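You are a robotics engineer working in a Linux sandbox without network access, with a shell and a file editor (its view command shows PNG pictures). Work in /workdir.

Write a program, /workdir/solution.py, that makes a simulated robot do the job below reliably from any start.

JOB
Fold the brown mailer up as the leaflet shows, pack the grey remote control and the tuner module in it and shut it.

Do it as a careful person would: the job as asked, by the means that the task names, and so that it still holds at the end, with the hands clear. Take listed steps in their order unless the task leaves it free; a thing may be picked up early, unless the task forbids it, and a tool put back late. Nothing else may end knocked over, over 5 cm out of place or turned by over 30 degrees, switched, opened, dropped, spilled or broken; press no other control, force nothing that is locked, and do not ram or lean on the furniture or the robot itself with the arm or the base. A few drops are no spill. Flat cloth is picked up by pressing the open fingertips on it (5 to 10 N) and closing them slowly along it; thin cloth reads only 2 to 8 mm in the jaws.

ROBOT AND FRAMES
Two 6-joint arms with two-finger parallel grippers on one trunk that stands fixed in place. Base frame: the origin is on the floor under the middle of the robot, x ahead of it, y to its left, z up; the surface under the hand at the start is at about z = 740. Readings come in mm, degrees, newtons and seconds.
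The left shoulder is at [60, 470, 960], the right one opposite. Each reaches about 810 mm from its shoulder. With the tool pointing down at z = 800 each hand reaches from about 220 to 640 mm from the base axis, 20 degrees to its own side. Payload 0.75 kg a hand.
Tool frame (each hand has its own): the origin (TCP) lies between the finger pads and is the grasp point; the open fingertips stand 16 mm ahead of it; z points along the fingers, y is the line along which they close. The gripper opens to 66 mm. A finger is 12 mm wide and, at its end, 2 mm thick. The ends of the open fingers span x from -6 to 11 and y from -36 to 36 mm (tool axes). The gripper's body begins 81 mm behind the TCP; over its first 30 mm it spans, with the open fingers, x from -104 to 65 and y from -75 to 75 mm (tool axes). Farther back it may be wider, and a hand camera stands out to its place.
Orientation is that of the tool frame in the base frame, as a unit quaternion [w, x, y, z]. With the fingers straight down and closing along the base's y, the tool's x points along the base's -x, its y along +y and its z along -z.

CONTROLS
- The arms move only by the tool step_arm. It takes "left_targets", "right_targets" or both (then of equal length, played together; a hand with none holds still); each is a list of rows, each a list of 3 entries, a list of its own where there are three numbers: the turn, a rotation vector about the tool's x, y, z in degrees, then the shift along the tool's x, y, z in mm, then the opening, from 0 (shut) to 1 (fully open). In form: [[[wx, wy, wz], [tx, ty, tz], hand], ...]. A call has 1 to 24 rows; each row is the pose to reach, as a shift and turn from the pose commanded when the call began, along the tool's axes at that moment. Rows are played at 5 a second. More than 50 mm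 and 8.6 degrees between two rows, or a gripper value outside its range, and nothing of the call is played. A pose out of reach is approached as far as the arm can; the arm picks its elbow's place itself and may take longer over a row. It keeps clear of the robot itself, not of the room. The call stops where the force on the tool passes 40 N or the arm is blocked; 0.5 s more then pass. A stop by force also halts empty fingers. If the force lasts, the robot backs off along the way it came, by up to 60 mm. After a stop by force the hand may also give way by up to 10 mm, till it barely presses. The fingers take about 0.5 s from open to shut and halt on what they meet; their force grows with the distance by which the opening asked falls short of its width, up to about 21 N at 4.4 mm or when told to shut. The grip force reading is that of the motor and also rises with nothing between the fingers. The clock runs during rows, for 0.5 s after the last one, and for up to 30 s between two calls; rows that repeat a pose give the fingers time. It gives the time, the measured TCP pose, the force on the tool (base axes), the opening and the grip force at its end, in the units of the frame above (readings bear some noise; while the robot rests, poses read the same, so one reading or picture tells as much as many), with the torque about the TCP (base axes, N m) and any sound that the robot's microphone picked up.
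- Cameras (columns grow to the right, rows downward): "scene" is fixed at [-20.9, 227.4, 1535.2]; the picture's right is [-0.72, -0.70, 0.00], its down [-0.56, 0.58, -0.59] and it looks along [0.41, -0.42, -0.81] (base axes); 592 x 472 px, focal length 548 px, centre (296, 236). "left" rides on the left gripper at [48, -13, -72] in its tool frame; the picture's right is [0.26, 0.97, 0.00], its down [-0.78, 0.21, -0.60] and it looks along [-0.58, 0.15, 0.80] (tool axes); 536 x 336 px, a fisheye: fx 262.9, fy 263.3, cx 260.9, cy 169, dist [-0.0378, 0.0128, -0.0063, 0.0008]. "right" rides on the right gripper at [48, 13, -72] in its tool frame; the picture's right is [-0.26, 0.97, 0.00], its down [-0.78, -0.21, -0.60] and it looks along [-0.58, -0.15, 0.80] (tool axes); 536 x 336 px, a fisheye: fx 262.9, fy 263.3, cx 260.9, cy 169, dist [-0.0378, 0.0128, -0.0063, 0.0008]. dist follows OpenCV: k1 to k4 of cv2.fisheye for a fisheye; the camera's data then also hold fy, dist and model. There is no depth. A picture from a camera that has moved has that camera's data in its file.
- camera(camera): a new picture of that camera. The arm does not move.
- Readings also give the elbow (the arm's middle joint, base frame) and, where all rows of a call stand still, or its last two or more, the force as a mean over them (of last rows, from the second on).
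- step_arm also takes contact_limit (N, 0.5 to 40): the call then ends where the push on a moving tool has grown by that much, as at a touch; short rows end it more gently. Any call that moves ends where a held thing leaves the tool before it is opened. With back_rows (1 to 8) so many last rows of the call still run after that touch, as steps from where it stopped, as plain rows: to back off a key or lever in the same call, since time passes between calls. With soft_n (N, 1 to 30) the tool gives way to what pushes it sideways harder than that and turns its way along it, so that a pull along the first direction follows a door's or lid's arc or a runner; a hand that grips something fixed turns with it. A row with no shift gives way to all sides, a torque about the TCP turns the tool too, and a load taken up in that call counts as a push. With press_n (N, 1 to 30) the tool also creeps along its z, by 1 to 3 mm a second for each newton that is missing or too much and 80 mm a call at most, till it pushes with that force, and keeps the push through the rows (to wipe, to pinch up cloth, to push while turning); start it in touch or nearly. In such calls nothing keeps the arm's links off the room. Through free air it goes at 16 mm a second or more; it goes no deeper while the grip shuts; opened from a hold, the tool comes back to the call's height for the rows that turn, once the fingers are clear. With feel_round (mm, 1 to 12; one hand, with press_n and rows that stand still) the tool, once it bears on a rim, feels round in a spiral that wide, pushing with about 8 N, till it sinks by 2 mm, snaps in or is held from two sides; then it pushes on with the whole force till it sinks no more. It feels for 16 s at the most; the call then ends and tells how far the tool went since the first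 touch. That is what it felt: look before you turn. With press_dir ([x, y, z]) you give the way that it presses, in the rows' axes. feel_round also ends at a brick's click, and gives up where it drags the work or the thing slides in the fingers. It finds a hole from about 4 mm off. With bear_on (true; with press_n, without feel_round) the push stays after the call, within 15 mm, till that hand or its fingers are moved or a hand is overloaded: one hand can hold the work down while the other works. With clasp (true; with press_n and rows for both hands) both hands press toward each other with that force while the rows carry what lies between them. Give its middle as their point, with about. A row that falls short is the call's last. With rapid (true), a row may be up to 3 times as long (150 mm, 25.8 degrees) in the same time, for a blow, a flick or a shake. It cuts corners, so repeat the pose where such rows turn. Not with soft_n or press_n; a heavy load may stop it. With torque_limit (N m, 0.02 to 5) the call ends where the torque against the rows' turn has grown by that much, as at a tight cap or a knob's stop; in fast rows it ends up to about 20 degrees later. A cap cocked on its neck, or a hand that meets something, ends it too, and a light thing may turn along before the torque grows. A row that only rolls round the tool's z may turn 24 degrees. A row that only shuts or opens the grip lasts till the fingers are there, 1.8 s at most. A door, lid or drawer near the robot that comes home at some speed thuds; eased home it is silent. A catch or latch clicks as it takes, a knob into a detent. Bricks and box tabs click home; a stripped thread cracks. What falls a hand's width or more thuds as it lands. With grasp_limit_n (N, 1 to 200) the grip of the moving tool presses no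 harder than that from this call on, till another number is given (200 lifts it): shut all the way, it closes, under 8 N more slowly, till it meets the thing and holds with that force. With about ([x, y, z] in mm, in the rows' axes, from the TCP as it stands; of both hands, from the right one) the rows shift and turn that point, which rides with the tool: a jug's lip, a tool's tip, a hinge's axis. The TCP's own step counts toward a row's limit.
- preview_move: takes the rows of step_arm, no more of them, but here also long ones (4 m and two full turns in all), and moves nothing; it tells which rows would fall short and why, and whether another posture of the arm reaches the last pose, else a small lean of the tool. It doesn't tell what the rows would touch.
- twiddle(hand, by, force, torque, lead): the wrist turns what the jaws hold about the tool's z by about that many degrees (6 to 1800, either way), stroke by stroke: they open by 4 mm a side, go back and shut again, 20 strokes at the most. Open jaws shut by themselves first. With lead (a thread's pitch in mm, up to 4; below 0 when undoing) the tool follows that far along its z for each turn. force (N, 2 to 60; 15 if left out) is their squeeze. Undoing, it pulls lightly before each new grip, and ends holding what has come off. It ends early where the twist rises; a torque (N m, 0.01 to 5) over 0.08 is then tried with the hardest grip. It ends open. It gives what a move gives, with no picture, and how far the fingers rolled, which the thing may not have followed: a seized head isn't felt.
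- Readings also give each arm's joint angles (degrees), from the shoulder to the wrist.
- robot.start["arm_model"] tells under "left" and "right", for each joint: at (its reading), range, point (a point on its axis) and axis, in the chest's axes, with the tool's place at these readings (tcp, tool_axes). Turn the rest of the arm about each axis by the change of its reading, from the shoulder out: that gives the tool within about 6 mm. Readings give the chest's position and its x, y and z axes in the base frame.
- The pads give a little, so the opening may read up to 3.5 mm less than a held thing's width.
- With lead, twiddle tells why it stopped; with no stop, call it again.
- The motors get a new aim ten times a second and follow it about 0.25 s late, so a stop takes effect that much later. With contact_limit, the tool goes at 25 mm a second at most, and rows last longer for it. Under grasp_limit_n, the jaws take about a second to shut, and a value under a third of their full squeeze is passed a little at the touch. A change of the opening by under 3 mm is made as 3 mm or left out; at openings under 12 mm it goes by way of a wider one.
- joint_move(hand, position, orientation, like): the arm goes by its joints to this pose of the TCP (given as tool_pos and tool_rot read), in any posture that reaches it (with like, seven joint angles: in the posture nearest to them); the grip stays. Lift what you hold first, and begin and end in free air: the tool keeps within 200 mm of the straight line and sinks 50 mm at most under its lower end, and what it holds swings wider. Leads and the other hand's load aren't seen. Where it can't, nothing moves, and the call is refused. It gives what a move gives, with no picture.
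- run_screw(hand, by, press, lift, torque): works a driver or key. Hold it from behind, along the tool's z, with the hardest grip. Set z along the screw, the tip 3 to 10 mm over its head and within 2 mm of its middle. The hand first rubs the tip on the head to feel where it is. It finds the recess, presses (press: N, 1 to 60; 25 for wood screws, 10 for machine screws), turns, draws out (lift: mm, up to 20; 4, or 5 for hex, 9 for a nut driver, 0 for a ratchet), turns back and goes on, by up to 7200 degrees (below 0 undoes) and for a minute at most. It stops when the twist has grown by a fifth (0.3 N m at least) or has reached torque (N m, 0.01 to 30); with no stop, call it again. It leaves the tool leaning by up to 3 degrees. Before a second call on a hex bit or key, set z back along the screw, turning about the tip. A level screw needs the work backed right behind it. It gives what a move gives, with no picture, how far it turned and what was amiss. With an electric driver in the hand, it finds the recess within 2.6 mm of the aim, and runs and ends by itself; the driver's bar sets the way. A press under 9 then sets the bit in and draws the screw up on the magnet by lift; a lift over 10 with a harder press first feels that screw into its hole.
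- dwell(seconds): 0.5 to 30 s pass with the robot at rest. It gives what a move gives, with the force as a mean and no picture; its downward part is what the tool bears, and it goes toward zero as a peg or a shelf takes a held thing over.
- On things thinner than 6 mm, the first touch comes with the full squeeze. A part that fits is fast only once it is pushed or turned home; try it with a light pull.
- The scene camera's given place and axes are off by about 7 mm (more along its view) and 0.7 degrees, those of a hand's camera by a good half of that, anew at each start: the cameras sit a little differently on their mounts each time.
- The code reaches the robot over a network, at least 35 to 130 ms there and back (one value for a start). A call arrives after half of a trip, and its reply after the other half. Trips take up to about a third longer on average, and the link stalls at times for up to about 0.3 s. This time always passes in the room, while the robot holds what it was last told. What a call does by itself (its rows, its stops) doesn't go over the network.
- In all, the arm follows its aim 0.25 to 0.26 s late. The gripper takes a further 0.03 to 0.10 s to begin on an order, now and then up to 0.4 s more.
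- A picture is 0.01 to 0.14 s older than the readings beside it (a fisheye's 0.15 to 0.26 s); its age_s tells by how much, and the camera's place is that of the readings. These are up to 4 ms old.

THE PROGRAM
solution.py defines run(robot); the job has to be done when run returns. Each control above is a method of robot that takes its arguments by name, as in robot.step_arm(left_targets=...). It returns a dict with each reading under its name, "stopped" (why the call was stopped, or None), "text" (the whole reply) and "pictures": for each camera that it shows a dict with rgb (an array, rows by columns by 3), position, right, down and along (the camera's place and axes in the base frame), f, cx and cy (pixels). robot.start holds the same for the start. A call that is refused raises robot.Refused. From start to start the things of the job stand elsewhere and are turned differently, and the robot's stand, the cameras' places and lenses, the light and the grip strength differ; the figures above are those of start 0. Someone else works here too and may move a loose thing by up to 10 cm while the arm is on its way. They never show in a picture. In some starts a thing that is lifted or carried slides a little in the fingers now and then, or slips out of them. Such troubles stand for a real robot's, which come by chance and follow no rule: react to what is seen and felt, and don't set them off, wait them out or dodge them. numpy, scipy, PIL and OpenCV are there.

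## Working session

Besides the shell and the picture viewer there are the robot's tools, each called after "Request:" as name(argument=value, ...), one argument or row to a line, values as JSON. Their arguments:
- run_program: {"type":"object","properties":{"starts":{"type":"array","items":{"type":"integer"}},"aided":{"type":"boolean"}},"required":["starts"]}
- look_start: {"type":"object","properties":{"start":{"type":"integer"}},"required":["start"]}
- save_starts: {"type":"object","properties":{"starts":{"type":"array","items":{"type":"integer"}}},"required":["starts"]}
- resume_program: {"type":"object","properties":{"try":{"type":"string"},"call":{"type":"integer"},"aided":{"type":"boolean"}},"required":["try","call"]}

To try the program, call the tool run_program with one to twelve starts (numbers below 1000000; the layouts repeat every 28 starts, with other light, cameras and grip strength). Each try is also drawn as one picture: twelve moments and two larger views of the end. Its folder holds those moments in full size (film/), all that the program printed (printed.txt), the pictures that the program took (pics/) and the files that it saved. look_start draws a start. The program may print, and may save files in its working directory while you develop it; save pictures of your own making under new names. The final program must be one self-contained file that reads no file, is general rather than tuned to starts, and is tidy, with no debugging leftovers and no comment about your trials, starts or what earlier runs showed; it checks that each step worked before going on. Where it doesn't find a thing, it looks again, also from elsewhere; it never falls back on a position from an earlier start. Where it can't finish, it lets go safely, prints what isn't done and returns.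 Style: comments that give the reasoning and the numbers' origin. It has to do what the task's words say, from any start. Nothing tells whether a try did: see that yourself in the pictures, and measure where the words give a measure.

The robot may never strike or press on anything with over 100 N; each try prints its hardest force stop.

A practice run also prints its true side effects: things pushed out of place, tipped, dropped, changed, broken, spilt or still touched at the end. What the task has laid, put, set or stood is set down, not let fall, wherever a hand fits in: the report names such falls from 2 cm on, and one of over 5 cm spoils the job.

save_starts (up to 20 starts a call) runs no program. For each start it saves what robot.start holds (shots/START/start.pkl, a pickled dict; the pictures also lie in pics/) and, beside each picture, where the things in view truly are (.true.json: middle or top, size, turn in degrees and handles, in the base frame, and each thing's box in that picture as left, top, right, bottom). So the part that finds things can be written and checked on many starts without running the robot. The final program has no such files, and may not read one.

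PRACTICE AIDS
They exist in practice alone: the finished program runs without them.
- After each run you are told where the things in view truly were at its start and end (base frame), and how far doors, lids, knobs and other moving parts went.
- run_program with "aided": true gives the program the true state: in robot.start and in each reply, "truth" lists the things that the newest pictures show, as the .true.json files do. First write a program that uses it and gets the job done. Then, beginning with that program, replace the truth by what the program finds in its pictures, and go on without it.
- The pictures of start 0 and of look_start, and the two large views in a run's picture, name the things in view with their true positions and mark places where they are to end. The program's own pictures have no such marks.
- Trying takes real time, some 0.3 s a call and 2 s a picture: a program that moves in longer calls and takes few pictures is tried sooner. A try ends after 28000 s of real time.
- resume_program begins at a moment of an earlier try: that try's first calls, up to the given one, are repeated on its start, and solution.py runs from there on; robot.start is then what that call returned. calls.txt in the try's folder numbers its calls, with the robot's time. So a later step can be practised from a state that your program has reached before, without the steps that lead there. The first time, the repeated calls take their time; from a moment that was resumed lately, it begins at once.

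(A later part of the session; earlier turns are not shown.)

```bash
cd /workdir && ls && wc -l src/*.py && cat mk.sh && cat src/a_head.py && cat src/b_model.py
```

```text
__pycache__
an1.py
an2.py
an3.py
cam0.py
clear.py
dev
dq.py
dry.py
dry2.py
dv.py
fr.py
lidopt.py
lidsim.py
mk.sh
pics
pv.py
rs.sh
runs
sag.py
shots
side.py
solution.py
src
srch.py
st.py
start0
sv.py
tg.py
tg2.py
tm.py
tools.py
top.py
tr.py
v
  118 src/a_head.py
   73 src/b_model.py
  280 src/c_vision.py
  302 src/d_arms.py
  144 src/e_bench.py
  215 src/f_setup.py
  398 src/g_fold.py
  279 src/h_pack.py
  113 src/probe.py
 1922 total
#!/bin/bash
# mk.sh final | mk.sh [until] [run_dir mark]
cd /workdir; cat src/[a-h]_*.py > solution.py
[ "$1" = final ] && exit
cat src/probe.py >> solution.py
echo "UNTIL = '$1'" >> solution.py
if [ -n "$2" ]; then echo "RESUME = ('$2', '$3')" >> solution.py; grep "MARK $3 " runs/$2/say.txt; else echo "RESUME = None" >> solution.py; fi
[ -f src/extra.py ] && cat src/extra.py >> solution.py
python3 -m py_compile solution.py
"""Fold the brown mailer, pack the remote control and the tuner module, and shut the lid.

Units are mm, degrees and newtons. Poses are 4x4 matrices.

The mailer's own frame has its origin on the table under the middle of the floor panel, X toward
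the lid, Y to the left and z up. Moves are written once, for the left hand on the left side, and
mirrored for the right hand.
"""
import re
from collections import namedtuple

import cv2
import numpy as np
from scipy.ndimage import map_coordinates
from scipy.optimize import least_squares
from scipy.spatial.transform import Rotation

inv, norm = np.linalg.inv, np.linalg.norm
X_AXIS, Y_AXIS, Z_AXIS = np.eye(3)
TABLE = 740.0


class Trouble(Exception):
    """A move was stopped or cannot be made, or a step did not work."""


class Slipped(Trouble):
    """What the hand carried has left it."""


# ------------------------------------------------------------------------------------ geometry

def vec(*values):
    return np.array(values, float)


def cos_sin(angle):
    return np.cos(np.radians(angle)), np.sin(np.radians(angle))


def rot(axis, angle):
    """Turn about an axis (Rodrigues' formula)."""
    x, y, z = np.asarray(axis, float) / norm(axis)
    c, s = cos_sin(angle)
    K = vec((0, -z, y), (z, 0, -x), (-y, x, 0))
    return np.eye(3) + s * K + (1 - c) * K @ K


def from_rotvec(w):
    return Rotation.from_rotvec(w, degrees=True).as_matrix()


def to_rotvec(R):
    return Rotation.from_matrix(R).as_rotvec(degrees=True)


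def pose(p=(0, 0, 0), R=np.eye(3)):
    T = np.eye(4)
    T[:3, :3], T[:3, 3] = R, p
    return T


def from_six(v):
    """Pose from a shift and a rotation vector."""
    return pose(v[:3], from_rotvec(v[3:]))


def to_six(T):
    return np.r_[T[:3, 3], to_rotvec(T[:3, :3])]


def on_table(x, y, yaw):
    return pose((x, y, TABLE), rot(Z_AXIS, yaw))


def planar(v):
    """Shift in x and y, and turn about z."""
    return pose((v[0], v[1], 0), rot(Z_AXIS, v[2]))


def yaw_of(T):
    return np.degrees(np.arctan2(T[1, 0], T[0, 0]))


def apply(T, points):
    return np.asarray(points, float) @ T[:3, :3].T + T[:3, 3]


def turn_about(point, axis, angle):
    R = rot(axis, angle)
    return pose(vec(*point) - R @ vec(*point), R)


def blend(T0, T1, share):
    return T0 @ from_six(share * to_six(inv(T0) @ T1))


def gap(T0, T1):
    """Distance and angle between two poses."""
    d = to_six(inv(T0) @ T1)
    return norm(d[:3]), norm(d[3:])


def aim(heading, pitch, roll=0.0):
    """Tool axes for fingers that point along a heading and by pitch below level.

    With roll 0 the jaws are level and the hand's camera is underneath.
    """
    return rot(Z_AXIS, heading) @ rot(Y_AXIS, 90 + pitch) @ rot(Z_AXIS, roll)


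def dense(corners, step):
    """Points round a polygon, at most step apart."""
    corners = np.asarray(corners, float)
    return np.concatenate([np.linspace(a, b, int(norm(b - a) / step) + 1, endpoint=False)
                           for a, b in zip(corners, np.roll(corners, -1, 0))])


# ---------------------------------------------------------------------------- mailer and goods

CARD = 2.8                      # thickness of the corrugated card
HALF = CARD / 2
# Creases of the flat blank, as measured on it, in the mailer's frame.
WALL_X, LID_X, TUCK_X, END_X = 56.4, 117.6, 227.2, 282.0
EAR_Y, SIDE_Y, WING_Y = 90.0, 93.3, 82.4


def blank_panels():
    """name: (parent, a point on its crease, the crease's axis, outline); parents come first."""
    def both_sides(half):
        return half + [(x, -y) for x, y in reversed(half)]

    def both_ends(half):
        return half + [(-x, y) for x, y in reversed(half)]

    front = [(-107.5, .1), (-108.8, 5), (-112.5, 8.7), (-117.5, 10), (-117.5, EAR_Y), (-WALL_X, EAR_Y)]
    tuck = [(TUCK_X, 78.5), (260, 78.5), (268.4, 76.8), (275.6, 72), (280.3, 65), (END_X, 56.5)]
    ear = [(60.5, EAR_Y), (60.5, 140), (63, 143), (99.5, 143), (113.3, 118.5), (115.3, EAR_Y)]
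    inner = [(54, 161.2), (51, 221), (40, 221), (38, 224), (21, 224), (19, 221)]
    wing = [(120.7, WING_Y), (122.3, 92), (127.5, 103.5), (136.5, 114), (149.5, 125), (166, 135),
            (202.5, 135), (220.5, WING_Y)]
    panels = {
        'floor': (None, None, None, both_sides([(-WALL_X, SIDE_Y), (WALL_X, SIDE_Y)])),
        'front': ('floor', (-WALL_X, 0, 0), Y_AXIS, both_sides(front)),
        'back': ('floor', (WALL_X, 0, 0), -Y_AXIS, both_sides([(WALL_X, EAR_Y), (LID_X, EAR_Y)])),
        'lid': ('back', (LID_X, 0, 0), -Y_AXIS, both_sides([(LID_X, WING_Y), (TUCK_X, WING_Y)])),
        'tuck': ('lid', (TUCK_X, 0, 0), -Y_AXIS, both_sides(tuck))}
    for side, sign in (('left', 1), ('right', -1)):
        for name, parent, crease, outline in (
                ('front ear', 'front', EAR_Y, [(-x, y) for x, y in ear]),
                ('back ear', 'back', EAR_Y, ear),
                ('outer', 'floor', SIDE_Y, both_ends([(58, SIDE_Y), (58, 154.4)])),
                ('top', f'{side} outer', 154.4, both_ends([(54, 154.4), (54, 161.2)])),
                ('inner', f'{side} top', 161.2, both_ends(inner)),
                ('wing', 'lid', WING_Y, wing)):
            panels[f'{side} {name}'] = (parent, (0, sign * crease, 0), sign * X_AXIS,
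                                        [(x, sign * y) for x, y in outline])
    return panels


PANELS = blank_panels()
RIMS = {name: dense(panel[3], 4) for name, panel in PANELS.items()}
# Width, length and height; the tuner's plug, 12 mm long, is left out.
GOODS = {'tuner module': (40, 68, 17), 'remote control': (42, 132, 17)}


def panel_frames(angles):
    """Where each panel's middle plane goes, in the mailer's frame, at these crease angles."""
    frames = {'floor': pose((0, 0, HALF))}
    for name, (parent, point, axis, _) in PANELS.items():
        if parent:
            frames[name] = frames[parent] @ turn_about(point, axis, angles.get(name, 0.0))
    return frames


def mailer_faces(B, angles):
    """Both faces of every panel, as polygons in the room, for a mailer at pose B."""
    frames = panel_frames(angles)
    return [apply(B @ frames[name], np.c_[rim, np.full(len(rim), z)])
            for name, rim in RIMS.items() for z in (-HALF, HALF)]


def block_faces(T, size):
    """Faces of a block that stands at pose T with its width along x."""
    w, l, h = size[0] / 2, size[1] / 2, size[2]
    ring = [(w, l), (-w, l), (-w, -l), (w, -l)]
    faces = [[(*c, z) for c in ring] for z in (0, h)]
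    faces += [[(*a, 0), (*b, 0), (*b, h), (*a, h)] for a, b in zip(ring, ring[1:] + ring[:1])]
    return [apply(T, dense(face, 3)) for face in faces]
```

```bash
cd /workdir && cat src/d_arms.py
```

```text
# ---------------------------------------------------------------------------------------- arms

# The links after each of the six moving joints, from the robot's arm model, and the joints' ranges
# (the wrist is kept on one side of straight, so that it never has to flip).
LINKS = vec((0, 0, 0), (59.4, 0, 299.9), (0, 0, 300), (0, 0, 0), (0, 0, 0), (0, 0, 199.8))
JOINT_MIN, JOINT_MAX = vec(-175, -104, 2, -175, 6, -175), vec(175, 70, 178, 175, 126, 175)
# Identified for these arms: degrees by which friction makes a joint trail its command, degrees by
# which it hangs under it for each N m of the arm's weight, and N m per degree with which it pulls.
JOINT_LAG = vec(.2, .6, .42, .2, .23, .2)
JOINT_SAG = vec(0, .13, .145, .6, .35, 0)
JOINT_STIFFNESS = vec(.75, 4.7, 4, .19, .7, .19)
# Likely sizes of the errors in the readings: joint zeros, the shoulder's place and tilt, the
# camera's place and tilt on the hand, and each joint's sag in degrees per N m.
ERROR_SIZES = vec(.7, .7, .7, 3, 3, 3, 8, 8, 8, .6, .6, .6, 3, 3, 6, .4, .4, .4, .01, .1, .15, .6, .4, .01)
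OPEN = 66.0
TIP = vec(2, 0, 16.5)           # where the shut fingertips meet, in the tool's axes
# Corners of a finger up to its widest part; y is counted outward from its pad.
FINGER = vec(*[(x, y, z) for xs, ys, z in (((-3, 8), (0, 2), 16.5), ((-17, 19), (4, 20), -20),
                                           ((-25, 26), (6, 25), -42)) for x in xs for y in ys])

# What a hand is to do: its true pose, its opening (0 to 1) and the force that it is to exert.
Row = namedtuple('Row', 'pose grip force', defaults=(np.zeros(3),))
# A row as the motors get it: the joint angles, their lead over friction, and the pose to command.
Order = namedtuple('Order', 'row joints lead command')


def joint_margin(q):
    return -180.0 if q is None else float(min((q - JOINT_MIN).min(), (JOINT_MAX - q).min()))


class Arm:
    """One arm: its kinematics, the errors of its readings, and its last order."""

    def __init__(self, name, sign, reply):
        self.name, self.sign = name, sign
        self.mirror = np.diag((1.0, sign, 1.0))
        self.shoulder = vec(60, 470 * sign, 960)
        self.axes = [-sign * Z_AXIS, Y_AXIS, Y_AXIS, -sign * Z_AXIS, Y_AXIS, -sign * Z_AXIS]
        camera_axes = vec((.256 * sign, -.775, -.577), (.967, .206 * sign, .153 * sign), (0, -.597, .802))
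        self.mount = pose((48, -12.8 * sign, -71.7), Rotation.from_matrix(camera_axes).as_matrix())
        self.errors = np.zeros(len(ERROR_SIZES))
        self.load = None        # the name of the good in the hand
        self.read(reply)
        self.stand(self.width / OPEN)

    def read(self, reply):
        self.joints = np.delete(reply[f'{self.name}_joint angles'], 2)      # the third is fixed
        turn = Rotation.from_quat(np.roll(reply[f'{self.name}_tool_rot'], -1))
        self.reading = pose(reply[f'{self.name}_tool_pos'], turn.as_matrix())
        self.width = reply[f'{self.name}_grip_width']

    def stand(self, grip):
        """At the start and after a stop, the robot's command is only roughly known: it is near the reading."""
        self.order = Order(Row(self.tool(), min(grip, 1.0)), self.joints, np.zeros(6), self.reading)
        self.command_known = False

    @property
    def row(self):
        return self.order.row

    def chain(self, q):
        """The tool's pose at these joint angles, and a point on and the way of each joint's axis."""
        p, R, points, axes = self.shoulder, np.eye(3), [], []
        for angle, axis, link in zip(q, self.axes, LINKS):
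            points.append(p)
            axes.append(R @ axis)
            R = R @ rot(axis, angle)
            p = p + R @ link
        return pose(p, R), np.array(points), np.array(axes)

    def solve(self, T):
        """Joint angles for a pose as it would read, or None if it is too far away."""
        wrist = T[:3, 3] - T[:3, :3] @ LINKS[5] - self.shoulder
        upper, fore, offset = norm(LINKS[1]), norm(LINKS[2]), np.arctan2(LINKS[1][0], LINKS[1][2])
        c = (wrist @ wrist - upper ** 2 - fore ** 2) / (2 * upper * fore)
        if abs(c) > 1:
            return None
        bend = np.arccos(c)
        lift = np.arctan2(norm(wrist[:2]), wrist[2]) - np.arctan2(fore * np.sin(bend), upper + fore * c)
        swing = np.arctan2(wrist[1], wrist[0])
        M = (rot(Z_AXIS, np.degrees(swing)) @ rot(Y_AXIS, np.degrees(lift + bend))).T @ T[:3, :3]
        return np.degrees([-self.sign * swing, lift - offset, bend + offset,
                           -self.sign * np.arctan2(M[1, 2], M[0, 2]), np.arccos(M[2, 2].clip(-1, 1)),
                           -self.sign * np.arctan2(M[2, 1], -M[2, 0])])

    def weights(self, q):
        """N m that the upper arm, forearm and hand (0.8, 0.75 and 0.9 kg) put on each joint."""
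        T, points, axes = self.chain(q)
        masses = ((1, .8, (points[1] + points[2]) / 2), (2, .75, .55 * points[2] + .45 * points[3]),
                  (4, .9, points[3] + 90 * T[:3, 2]))
        return sum(kg * 9.81e-3 * np.cross(middle - points, axes)[:, 2] * (np.arange(6) <= last)
                   for last, kg, middle in masses)

    def true_pose(self, q, errors, weights):
        """Where the tool is when the joints read q."""
        shoulder = pose(self.shoulder) @ from_six(errors[6:12]) @ pose(-self.shoulder)
        return shoulder @ self.chain(q + errors[:6] + weights * errors[18:])[0]

    def pose_at(self, q):
        return self.true_pose(q, self.errors, self.weights(q))

    def tool(self):
        """Where the tool is now. The pose reading is finer than the joint readings."""
        q = self.solve(self.reading)
        return self.pose_at(self.joints if q is None else q)

    def joints_for(self, T):
        """Joint readings at which the tool truly has pose T, or None."""
        guess = T
        for _ in range(3):
            q = self.solve(guess)
            if q is None:
                return None
            guess = guess @ inv(self.pose_at(q)) @ T
        return self.solve(guess)

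    def margin(self, T):
        """Degrees left to the nearest joint limit at pose T; negative if it is out of reach."""
        return joint_margin(self.joints_for(T))

    def next_order(self, last, row):
        """The order that brings the tool from the last one to a row.

        The joints are springs, so the command has to lie beyond the wanted pose: by their friction
        in the way they last moved, and by as much as they give under the wanted force and the weight.
        """
        q = self.joints_for(row.pose)
        if joint_margin(q) < 1 or abs(q - last.joints).max() > 100:
            raise Trouble(f'the {self.name} hand cannot reach {row.pose[:3, 3].round()}')
        lead = np.clip(last.lead + 4 * (q - last.joints), -JOINT_LAG, JOINT_LAG)
        T, points, axes = self.chain(q)
        give = np.cross(axes, apply(T, TIP) - points) @ row.force / 1000 / JOINT_STIFFNESS
        return Order(row, q, lead, self.chain(q + lead + give - JOINT_SAG * self.weights(q))[0])

    def line(self, rows, mm=30, deg=6):
        """Rows in straight lines through the given ones, at most mm and deg apart."""
        path, start = [], self.row.pose
        for row in rows:
            distance, angle = gap(start, row.pose)
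            n = int(max(distance / mm, angle / deg)) + 1
            path += [row._replace(pose=blend(start, row.pose, k / n)) for k in range(1, n + 1)]
            start = row.pose
        return path

    def swing(self, row):
        """Rows to a far pose with all joints turning evenly, which keeps them within their ranges."""
        start, end = self.order.joints, self.joints_for(row.pose)
        if joint_margin(end) < 1:
            raise Trouble(f'the {self.name} hand cannot reach {row.pose[:3, 3].round()}')
        shares = np.linspace(0, 1, int(abs(end - start).max() / 3) + 2)
        poses = [self.pose_at(start + s * (end - start)) for s in shares]
        steps = np.cumsum([0] + [max(gap(a, b) / vec(30, 6)) + 1e-6 for a, b in zip(poses, poses[1:])])
        shares = np.interp(np.linspace(0, steps[-1], int(steps[-1]) + 2)[1:], steps, shares)
        return [row._replace(pose=self.pose_at(start + s * (end - start))) for s in shares]


class Rig:
    """Moves both arms and takes pictures."""

    def __init__(self, robot):
        self.robot = robot
        self.arms = self.left, self.right = Arm('left', 1, robot.start), Arm('right', -1, robot.start)
        self.movers, self.clicks = [], 0

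    def other(self, arm):
        return self.right if arm is self.left else self.left

    @staticmethod
    def orders_for(paths):
        """Orders for paths played together, with rows put in between where a step is too long."""
        orders = {arm: [arm.order] for arm in paths}
        for i in range(max(map(len, paths.values()))):
            moves = {arm: (orders[arm][-1], arm.next_order(orders[arm][-1], path[min(i, len(path) - 1)]))
                     for arm, path in paths.items()}
            # The robot takes up to 50 mm and 8.6 degrees a row.
            n = 1 + int(max(max(*gap(a.command, b.command) / vec(42, 7.8), abs(b.joints - a.joints).max() / 14)
                            for a, b in moves.values()))
            for arm, (a, b) in moves.items():
                for share in np.arange(1, n) / n:
                    row = Row(blend(a.row.pose, b.row.pose, share), b.row.grip,
                              a.row.force + share * (b.row.force - a.row.force))
                    orders[arm].append(arm.next_order(orders[arm][-1], row))
                orders[arm].append(arm.next_order(orders[arm][-1], b.row) if n > 1 else b)
        return {arm: path[1:] for arm, path in orders.items()}

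    def play(self, paths, **options):
        """Play rows for one hand or both. Nothing moves unless all of them are within reach."""
        orders, stops = self.orders_for(paths), 0
        self.movers = list(paths)
        while all(orders.values()):
            targets = {}
            for arm, path in orders.items():
                steps = [to_six(inv(arm.order.command) @ order.command).tolist() for order in path[:24]]
                targets[f'{arm.name}_targets'] = [[s[3:], s[:3], float(o.row.grip)] for s, o in zip(steps, path)]
            reply = self.robot.step_arm(**targets, **options)
            self.clicks += str(reply.get('heard')).count('click')
            for arm in self.arms:
                arm.read(reply)
            if reply['stopped']:
                stops += 1
                orders = self.after_stop(reply['stopped'], orders, stops)
                continue
            for arm, path in orders.items():
                arm.order, orders[arm] = path[:24][-1], path[24:]
            if any('out of reach' in key for key in reply):
                for arm in orders:
                    arm.stand(arm.row.grip)
                raise Trouble('the robot would not go all the way')

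    def after_stop(self, why, orders, stops):
        """Orders for the rest of a move that was cut short, if it is safe to go on.

        That is so when card has slid out of the jaws, or when the other hand, which only holds the
        mailer down, felt a jolt. Any stop ends that hand's push, so the push is taken up again.
        """
        row, hand = re.search(r'row (\d+)', why), re.search(r'\((left|right) hand', why)
        done = int(row[1]) if row else 1
        holders = [arm for arm in self.arms if arm not in orders]
        harmless = stops < 4 and ('left the tool' in why or hand and hand[1] in [arm.name for arm in holders])
        slipped = 'left the tool' in why and any(arm.load for arm in orders)
        orders = {arm: path[min(done, len(path)) - 1:] for arm, path in orders.items()}
        wanted = {**{arm: arm.order for arm in holders}, **{arm: path[0] for arm, path in orders.items()}}
        for arm, order in wanted.items():
            arm.stand(order.row.grip)
        for arm in wanted if harmless and not slipped else holders:
            self.pin_command(arm, wanted[arm])
        if slipped or not harmless:
            raise (Slipped if slipped else Trouble)(why)
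        return self.orders_for({arm: [order.row for order in path] for arm, path in orders.items()})

    def pin_command(self, arm, order):
        """step_arm only takes steps from a command that it does not tell; joint_move sets it outright."""
        if arm.command_known:
            return
        turn = np.roll(Rotation.from_matrix(order.command[:3, :3]).as_quat(), 1)
        try:
            reply = self.robot.joint_move(hand=arm.name, position=order.command[:3, 3].tolist(),
                                          orientation=turn.tolist(), like=np.insert(arm.joints, 2, 0).tolist())
        except self.robot.Refused:
            return      # the next far move tries again
        for each in self.arms:
            each.read(reply)
            if reply['stopped']:
                each.stand(each.row.grip)
        if not reply['stopped']:
            arm.order, arm.command_known = order, True

    def trace(self, arm, rows, **options):
        self.play({arm: list(rows)}, **options)

    def go(self, arm, *rows, mm=30, deg=6, wait=0, **options):
        """Straight lines through rows, then wait so many rows for the arm or the fingers."""
        self.trace(arm, arm.line(rows, mm, deg) + [rows[-1]] * wait, **options)

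    def travel(self, arm, row, wait=0):
        """A far move through free air."""
        self.trace(arm, arm.swing(row) + [row] * wait)
        self.pin_command(arm, arm.order)

    def grip(self, arm, opening, **options):
        """Move only the fingers; three rows give them their half second."""
        self.trace(arm, [arm.row._replace(grip=opening)] * 3, **options)

    def press(self, arm, *forces):
        """Push down with these forces, one a row."""
        self.trace(arm, [arm.row._replace(force=-force * Z_AXIS) for force in forces])

    def rise(self, arm, height, **options):
        self.go(arm, Row(pose(height * Z_AXIS) @ arm.row.pose, arm.row.grip), **options)

    def back_out(self, arm):
        """Let go and get clear from wherever a move ended: back along the tapered fingers, then up."""
        grip = min((arm.width + 16) / OPEN, 1.0)
        self.trace(arm, [Row(arm.tool(), grip)] * 3, grasp_limit_n=200)
        for way in (-arm.row.pose[:3, 2], Z_AXIS):
            rows = []
            for distance in range(12, 85, 12):
                T = pose(distance * way) @ arm.row.pose
                if T[2, 3] > TABLE + 250 or arm.margin(T) < 3:
                    break
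                rows.append(Row(T, grip))
            if rows:
                self.trace(arm, rows)

    def park(self, *arms):
        """Open hands, pointing down, high up and 330 mm to their own side."""
        self.play({arm: arm.swing(Row(pose((330, 330 * arm.sign, 1000), aim(-20 * arm.sign, 90)), 1.0))
                   for arm in arms})
        for arm in arms:
            self.pin_command(arm, arm.order)

    def look(self, arm=None):
        """A view from a hand's camera, or from the scene camera."""
        name = arm.name if arm else 'scene'
        picture = self.robot.camera(camera=name)['pictures'][name]
        if not arm:
            return View(picture, stated_pose(picture))
        arm.reading = stated_pose(picture) @ inv(arm.mount)
        mount = arm.mount @ from_six(arm.errors[12:18])
        fingers = [apply(inv(mount), (FINGER + (0, arm.width / 2, 0)) * (1, side, 1)) for side in (1, -1)]
        return View(picture, arm.tool() @ mount, fingers)
```

```bash
cd /workdir && cat src/e_bench.py
```

```text
# --------------------------------------------------------------------- keeping track of the mailer

# Hand poses for pictures: the fingertips' x, y and z from the mailer, heading, pitch and roll.
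# Two show the whole mailer. Calibration takes poses like those of the work, because the errors
# of the readings change with the posture.
ABOVE, ASIDE = (-70, 60, 200, -15, 88, 0), (-40, 150, 190, -60, 80, 0)
FIRST_SIGHTS = ((0, 90, 200, -20, 90, 0), (20, 70, 140, -40, 75, 70), (0, 150, 130, -90, 60, 0),
                (60, 120, 120, -100, 65, -70))
CLOSE_SIGHTS = (ABOVE, (-60, 100, 100, -20, 70, 30), (0, 20, 100, -60, 60, 90), (0, 150, 100, -90, 60, 0),
                (60, 120, 100, -110, 60, -70), (60, 80, 110, -70, 85, -80), (0, 20, 100, -60, 60, -90), ASIDE)

# A picture of the flat blank: the joint readings, the camera's pose from the blank, how well that
# is known, and the number of the place where the blank lay.
Sighting = namedtuple('Sighting', 'arm joints weights camera sureness place')


class Bench(Rig):
    """The robot, and what it knows of the mailer: its pose B and its crease angles."""

    def __init__(self, robot):
        super().__init__(robot)
        self.B, self.angles = None, dict.fromkeys(list(PANELS)[1:], 0.0)
        self.doubts = {}        # crease: the angles to try for it in the next survey
        self.sightings, self.places = [], []
        self.goods = {}         # name: pose, while it lies on the table
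        self.mat = self.area = self.room = self.left_edge = self.home = None        # see map_table

    def at(self, arm, point, R, grip=0.0, finger=0, force=(0, 0, 0)):
        """The row that puts the fingertips at a point; all in the mailer's frame, mirrored for the right hand.

        With finger 1 or -1 it is the tip of the finger on that side of the tool's y.
        """
        R = arm.mirror @ R @ arm.mirror
        tip = TIP + finger * arm.sign * grip * OPEN / 2 * Y_AXIS
        return Row(self.B @ pose(arm.mirror @ point - R @ tip, R), grip, self.B[:3, :3] @ arm.mirror @ force)

    def tip(self, arm):
        """Where the fingertips are, in the terms of at()."""
        return arm.mirror @ apply(inv(self.B) @ arm.tool(), TIP)

    def find_blank(self):
        """Roughly; the scene camera is asked first, as it is less far off than the hands."""
        for height in (0, 90):
            self.play({arm: arm.swing(Row(pose((330, (330 - height) * arm.sign, 1000 + height),
                                               aim(-20 * arm.sign, 90)), 1.0)) for arm in self.arms})
            for arm in (None, *self.arms):
                score, self.B = find_blank(self.look(arm))
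                if score > .55:
                    return
        raise Trouble('the flat mailer was not found')

    def calibrate(self, sights):
        """Learn the errors of both arms' readings from pictures of the flat blank.

        The left hand looks first and last, so if someone moves the blank meanwhile, the pictures
        disagree. Then they are dropped and taken again.
        """
        for _ in range(3):
            before = len(self.sightings), [arm.errors for arm in self.arms]
            self.places.append(self.B)
            if all(self.sight_blank(arm, some) for arm, some in
                   ((self.left, sights), (self.right, sights), (self.left, sights[:1]))):
                return
            del self.sightings[before[0]:], self.places[-1]
            self.left.errors, self.right.errors = before[1]
            self.find_blank()
        raise Trouble('the arms could not be calibrated on the blank')

    def sight_blank(self, arm, sights):
        """Take pictures from these poses; tells whether most were good and agree with all before."""
        good, misfit = 0, 0.0
        for x, y, z, heading, pitch, roll in sights:
            R = arm.mirror @ aim(heading, pitch, roll) @ arm.mirror
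            poses = [pose(self.B[:3, 3] + arm.mirror @ (x, y + nearer, z) - R @ TIP, R) for nearer in (0, 40, 80, 120)]
            self.travel(arm, Row(max(poses, key=lambda T: min(arm.margin(T), 10)), 1.0), wait=1)
            camera, fit = fit_camera(self.look(arm), self.B, sum(s.arm is arm for s in self.sightings) < 3)
            if fit.count > 60 and fit.share > .6:
                # Beside the picture's own error there is play in the joints: 0.4 mm and 0.12 degrees.
                spread = inv(fit.information) + np.diag(np.repeat((.4, .12), 3) ** 2)
                q = arm.solve(arm.reading)
                self.sightings.append(Sighting(arm, q, arm.weights(q), inv(self.B) @ camera,
                                               np.linalg.cholesky(inv(spread)).T, len(self.places) - 1))
                good, misfit = good + 1, self.fit_errors()
        self.park(arm)
        return good > len(sights) / 2 and misfit < 6

    def fit_errors(self):
        """Fit the errors and the blank's places to all sightings; returns the worst one's misfit."""
        n = len(ERROR_SIZES)

        def unpack(x):
            return ({self.left: x[:n], self.right: x[n:2 * n]},
                    [B @ planar(d) for B, d in zip(self.places, x[2 * n:].reshape(-1, 3))])

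        def misfits(x):
            errors, places = unpack(x * sizes)
            return np.concatenate([x] + [
                s.sureness @ to_six(inv(places[s.place] @ s.camera) @ s.arm.true_pose(s.joints, errors[s.arm], s.weights)
                                    @ s.arm.mount @ from_six(errors[s.arm][12:18])) for s in self.sightings])

        sizes = np.r_[ERROR_SIZES, ERROR_SIZES, (40, 40, 6) * len(self.places)]
        start = np.r_[self.left.errors, self.right.errors, (0, 0, 0) * len(self.places)] / sizes
        result = least_squares(misfits, start, loss='soft_l1', f_scale=2, max_nfev=8)
        errors, self.places = unpack(result.x * sizes)
        self.B = self.places[-1]
        for arm in self.arms:
            arm.errors = errors[arm]
            arm.order = arm.order._replace(row=arm.row._replace(pose=arm.pose_at(arm.order.joints)))
        return norm(result.fun[len(sizes):].reshape(-1, 6), axis=1).max() / np.sqrt(6)

    def expect(self, name, angle, most=100):
        """A crease is being worked: it should come to rest at this angle, but may be anywhere up to most."""
        self.angles[name], self.doubts[name] = angle, np.linspace(0, most, 13)

    def survey(self, arm, sights=(ABOVE, ASIDE)):
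        """Measure the mailer's pose and creases anew, from the first of these poses that shows it well."""
        for x, y, z, *angles in sights:
            self.travel(arm, self.at(arm, (x, y, z), aim(*angles), 1.0), wait=1)
            view = self.look(arm)
            if self.measure(view, self.B) or self.measure(view, scan_place(view, self.B, self.angles)):
                return view
        raise Trouble('the mailer does not look as it should')

    def measure(self, view, B):
        """Fit the mailer to a view, and keep the result if most of the silhouette agrees."""
        # A crease that has not been worked springs back flat; a worked one may rest some degrees off.
        loose = {name: 5 if abs(angle) > 5 else 1 for name, angle in self.angles.items()}
        angles = self.angles
        for _ in range(2):
            for name, choices in self.doubts.items():
                angles = {**angles, name: scan_crease(view, B, angles, name, choices)}
                loose[name] = 8
            B, angles, fit = fit_mailer(view, B, angles, loose)
        if fit.count < 60 or fit.share < .5:
            return False
        self.B, self.angles = B, {name: angle if loose[name] > 1 else 0.0 for name, angle in angles.items()}
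        self.doubts = {}
        return True

    def is_near(self, goal, mm, deg):
        distance, angle = gap(self.B, goal)
        return distance < mm and angle < deg
```

```bash
cd /workdir && cat src/f_setup.py
```

```text
# ------------------------------------------------------------------------- the table and the goods

# Where the mailer is worked on. Nearer, the hands meet the robot's deck; farther or to a side,
# they do not reach across it.
WORK_X, WORK_Y = 376, -10


def scan_table(bench, shift=0):
    """Views from three places of either hand, so that together they see past the fingers."""
    views = []
    for x, y in ((380, 440), (270, 190), (330, 330)):
        bench.play({arm: arm.swing(Row(pose((x + shift, (y - shift) * arm.sign, 1000), aim(-10 * arm.sign, 90)), 1.0))
                    for arm in bench.arms})
        views += [bench.look(arm) for arm in bench.arms]
    return views


def map_table(bench, views):
    """Note how far the green mat is free: up to the leaflet's foot, and to a neighbour's place on the left."""
    blank = Plan.cover(mailer_faces(bench.B, {})[::2], 12)
    bench.mat = Plan.filled((Plan.mean(views, lambda view: view.green, 0) > .5) | blank, 40)
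    bench.left_edge = Plan.Y[(bench.mat & (abs(Plan.X - 450) < 150)).mean(1) > .2].max()
    ahead = ~bench.mat & (Plan.X > 500)
    bench.room = np.median([Plan.X[0, row].min(initial=800) for row in ahead[abs(Plan.Y[:, 0]) < 90]])
    bench.area = bench.mat | (Plan.X > 260) & (Plan.X < bench.room - 15) & (Plan.Y < bench.left_edge + 45)
    bench.home = on_table(min(WORK_X, bench.room - END_X - 8), WORK_Y, 0)


def locate_goods(bench, names, views=None):
    """Find goods on the table, roughly."""
    for shift in (0, 45, -30):
        views = views or scan_table(bench, shift)
        allowed = bench.area & ~Plan.cover(mailer_faces(bench.B, bench.angles)[:1])
        # The remote comes first: the tuner's shape would fit on it too, but not the other way round.
        for name in sorted(names):
            score, T = find_block(views, GOODS[name], allowed)
            if score < .6:
                break
            bench.goods[name] = T
            allowed &= ~Plan.cover(block_faces(T, GOODS[name]), 20)
        else:
            return
        views = None
    raise Trouble(f'the {name} was not found')


def over_block(T, turn, height, back=0.0, grip=1.0):
    """The row for fingers pointing down across a block at T, their tips at a height over its foot."""
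    R = aim(turn, 90)
    return Row(T @ pose(height * Z_AXIS + back * R[:, 0] - TIP[2] * R[:, 2], R), grip)


def best_turn(arm, *places):
    """Which way round the hand takes a block: the one that leaves the joints most room."""
    return max((90, -90), key=lambda turn: min(arm.margin(over_block(T, turn, height, back).pose) for T in places
                                               for height, back in ((6, 0), (100, 60))))


def pick(bench, name):
    """Take a good by its sides; returns the arm."""
    size = GOODS[name]
    for _ in range(4):
        T = bench.goods[name]
        arm = bench.left if T[1, 3] > bench.B[1, 3] else bench.right
        turn = best_turn(arm, T)
        # From the first pose the fingers hide nothing of it; the second shows it is still there.
        bench.travel(arm, over_block(T, turn, 100, 60), wait=1)
        view = bench.look(arm)
        _, T = find_block([view], size, np.hypot(Plan.X - T[0, 3], Plan.Y - T[1, 3]) < 40)
        T, fit = fit_block(view, T if T[:3, 0] @ bench.goods[name][:3, 0] > 0 else T @ planar((0, 0, 180)), size)
        if fit.share > .5:
            bench.go(arm, over_block(T, turn, 45), wait=1)
            T, fit = fit_block(bench.look(arm), T, size)
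        if fit.share > .5:
            bench.go(arm, over_block(T, turn, 22), over_block(T, turn, 6), mm=8, wait=1)
            bench.grip(arm, 0.0, grasp_limit_n=200)
            if abs(arm.width - size[0]) < 5:
                bench.goods[name], arm.load = T, name
                return arm
            bench.grip(arm, 1.0)
        bench.rise(arm, 90)
        locate_goods(bench, bench.goods)
    raise Trouble(f'the {name} could not be picked up')


def carry(bench, arm, rows):
    """Play rows with a good in the hand, and make sure that it is still there."""
    bench.trace(arm, rows)
    if arm.width < GOODS[arm.load][0] - 8:
        raise Slipped(f'the {arm.load} slipped')


def set_down(bench, arm, T):
    """Lower the good in the hand onto the table at T, from just above."""
    turn = min((90, -90), key=lambda turn: gap(over_block(T, turn, 0).pose, arm.row.pose)[1])
    carry(bench, arm, arm.line([over_block(T, turn, height, grip=0.0) for height in (36, 12)], mm=15))
    bench.go(arm, over_block(T, turn, 5, grip=0.0), mm=3, wait=1)
    bench.goods[arm.load], arm.load = T, None
    bench.grip(arm, 1.0)
    bench.rise(arm, 90)


def put_back(bench, arm):
    """Return the good in the hand to where it was taken from, passing over the mailer's walls."""
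    T = bench.goods[arm.load]
    height = max(TABLE + 135 - arm.row.pose[2, 3], 0)
    carry(bench, arm, arm.line([Row(pose(height * Z_AXIS) @ arm.row.pose, 0.0)], mm=15))
    carry(bench, arm, arm.swing(over_block(T, best_turn(arm, T), 120, grip=0.0)))
    set_down(bench, arm, T)


def move_good(bench, name, spot):
    """Carry a good to a free spot, 3 cm over the table so that it has not far to fall."""
    arm = pick(bench, name)
    T = bench.goods[name]
    turn = best_turn(arm, T)
    goal = max((on_table(*spot, yaw_of(T) + d) for d in range(-75, 76, 15)),
               key=lambda G: min(arm.margin(over_block(G, turn, 6).pose), 20) - abs(G[0, 1]) * 5)
    carry(bench, arm, arm.line([over_block(T, turn, 36, grip=0.0)], mm=15))
    set_down(bench, arm, goal)


# --------------------------------------------------------------------------------- making room

def slide_path(B, goal, room):
    """Poses of the blank on its way, 5 mm or less apart; the lid's end stays short of room."""
    rim = np.concatenate(mailer_faces(np.eye(4), {}))
    start, end = (vec(*T[:2, 3], yaw_of(T)) for T in (B, goal))
    path = []
    for x, y, yaw in np.linspace(start, end, int(norm((end - start) * (1, 1, 2)) / 5) + 2):
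        path.append(on_table(min(x, room - 4 - (rim @ rot(Z_AXIS, yaw)[0]).max()), y, yaw))
    return path


def needed_room(path):
    """Cells of the plan that the blank passes over or that the fingers need beside it."""
    sides = apply(path[-1], [(x, y, 0) for x, y in ((-130, 180), (-70, 275), (45, 275), (125, 180),
                                                    (125, -180), (45, -275), (-70, -275), (-130, -180))])
    return Plan.cover([face for B in path[::2] + path[-1:] for face in mailer_faces(B, {})[::2]], 15) | Plan.cover([sides])


def free_spot(bench, name, needed):
    """The nearest place for a good on its own side: clear of the work, of the mat's edges, and easy to reach."""
    T, length = bench.goods[name], GOODS[name][1]
    others = Plan.cover([block_faces(P, GOODS[other])[0] for other, P in bench.goods.items() if other != name], 30)
    free = bench.area & (Plan.Y < bench.left_edge) & ~needed & ~others
    space = cv2.distanceTransform(free.astype(np.uint8), cv2.DIST_L2, 5) * Plan.CELL
    reach = np.hypot(Plan.X - 60, Plan.Y - 470 * np.sign(T[1, 3] - bench.B[1, 3]))
    merit = (np.minimum(space, length / 2 + 22) - .05 * np.hypot(Plan.X - T[0, 3], Plan.Y - T[1, 3])
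             - np.maximum(reach - 570, 0) - np.maximum(310 - Plan.X, 0))
    spot = np.unravel_index(merit.argmax(), merit.shape)
    return Plan.X[spot], Plan.Y[spot]


def clear_table(bench):
    """Move the goods out of the blank's way and of the place for the work."""
    views = scan_table(bench)
    map_table(bench, views)
    for _ in range(5):
        locate_goods(bench, GOODS, views)
        needed = needed_room(slide_path(bench.B, bench.home, bench.room))
        in_way = [name for name, T in bench.goods.items() if (Plan.cover(block_faces(T, GOODS[name])) & needed).any()]
        if not in_way:
            return
        for name in in_way:
            move_good(bench, name, free_spot(bench, name, needed))
        views = None
    raise Trouble('no room could be made for the mailer')


def slide_blank(bench, goal, room=np.inf):
    """Draw the blank to a goal with a fingertip on either side wall."""
    for _ in range(5):
        if bench.is_near(goal, 7, 2.5):
            return
        path = [bench.B] + slide_path(bench.B, goal, room)[1:]

        def touch(arm, B, height, force=np.zeros(3)):
            R = aim(-90 * arm.sign, 62)
            return Row(pose(apply(B, (20, 128 * arm.sign, CARD + sole(R, 0) + height)) - R @ TIP, R), 0.0, force)

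        def pull(arm, last, B):
            # The card rubs on the mat with 0.4 of the fingers' 5 N.
            way = (touch(arm, B, 0).pose - touch(arm, last, 0).pose)[:3, 3]
            return touch(arm, B, 0, 2 * way / (norm(way) + .5) - 5 * Z_AXIS)

        bench.play({arm: arm.swing(touch(arm, path[0], 80)) for arm in bench.arms})
        bench.play({arm: arm.line([touch(arm, path[0], 8)], mm=15) for arm in bench.arms})
        bench.play({arm: [touch(arm, path[0], 0, -f * Z_AXIS) for f in (0, 2, 4, 5)]
                    + [pull(arm, a, b) for a, b in zip(path, path[1:])] for arm in bench.arms})
        bench.play({arm: [touch(arm, path[-1], 0, -f * Z_AXIS) for f in (5, 5, 2, 0)]
                    + arm.line([touch(arm, path[-1], 90)]) for arm in bench.arms})
        bench.B = path[-1]
        bench.park(bench.left)
        bench.survey(bench.right)
    raise Trouble('the mailer could not be drawn into place')


def bring_blank(bench):
    clear_table(bench)
    slide_blank(bench, bench.home, bench.room)
    bench.park(*bench.arms)


def set_up(bench):
    bench.park(*bench.arms)
    bench.find_blank()
    bench.calibrate(FIRST_SIGHTS)


def make_room(bench):
    bring_blank(bench)
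    bench.calibrate(CLOSE_SIGHTS)
```

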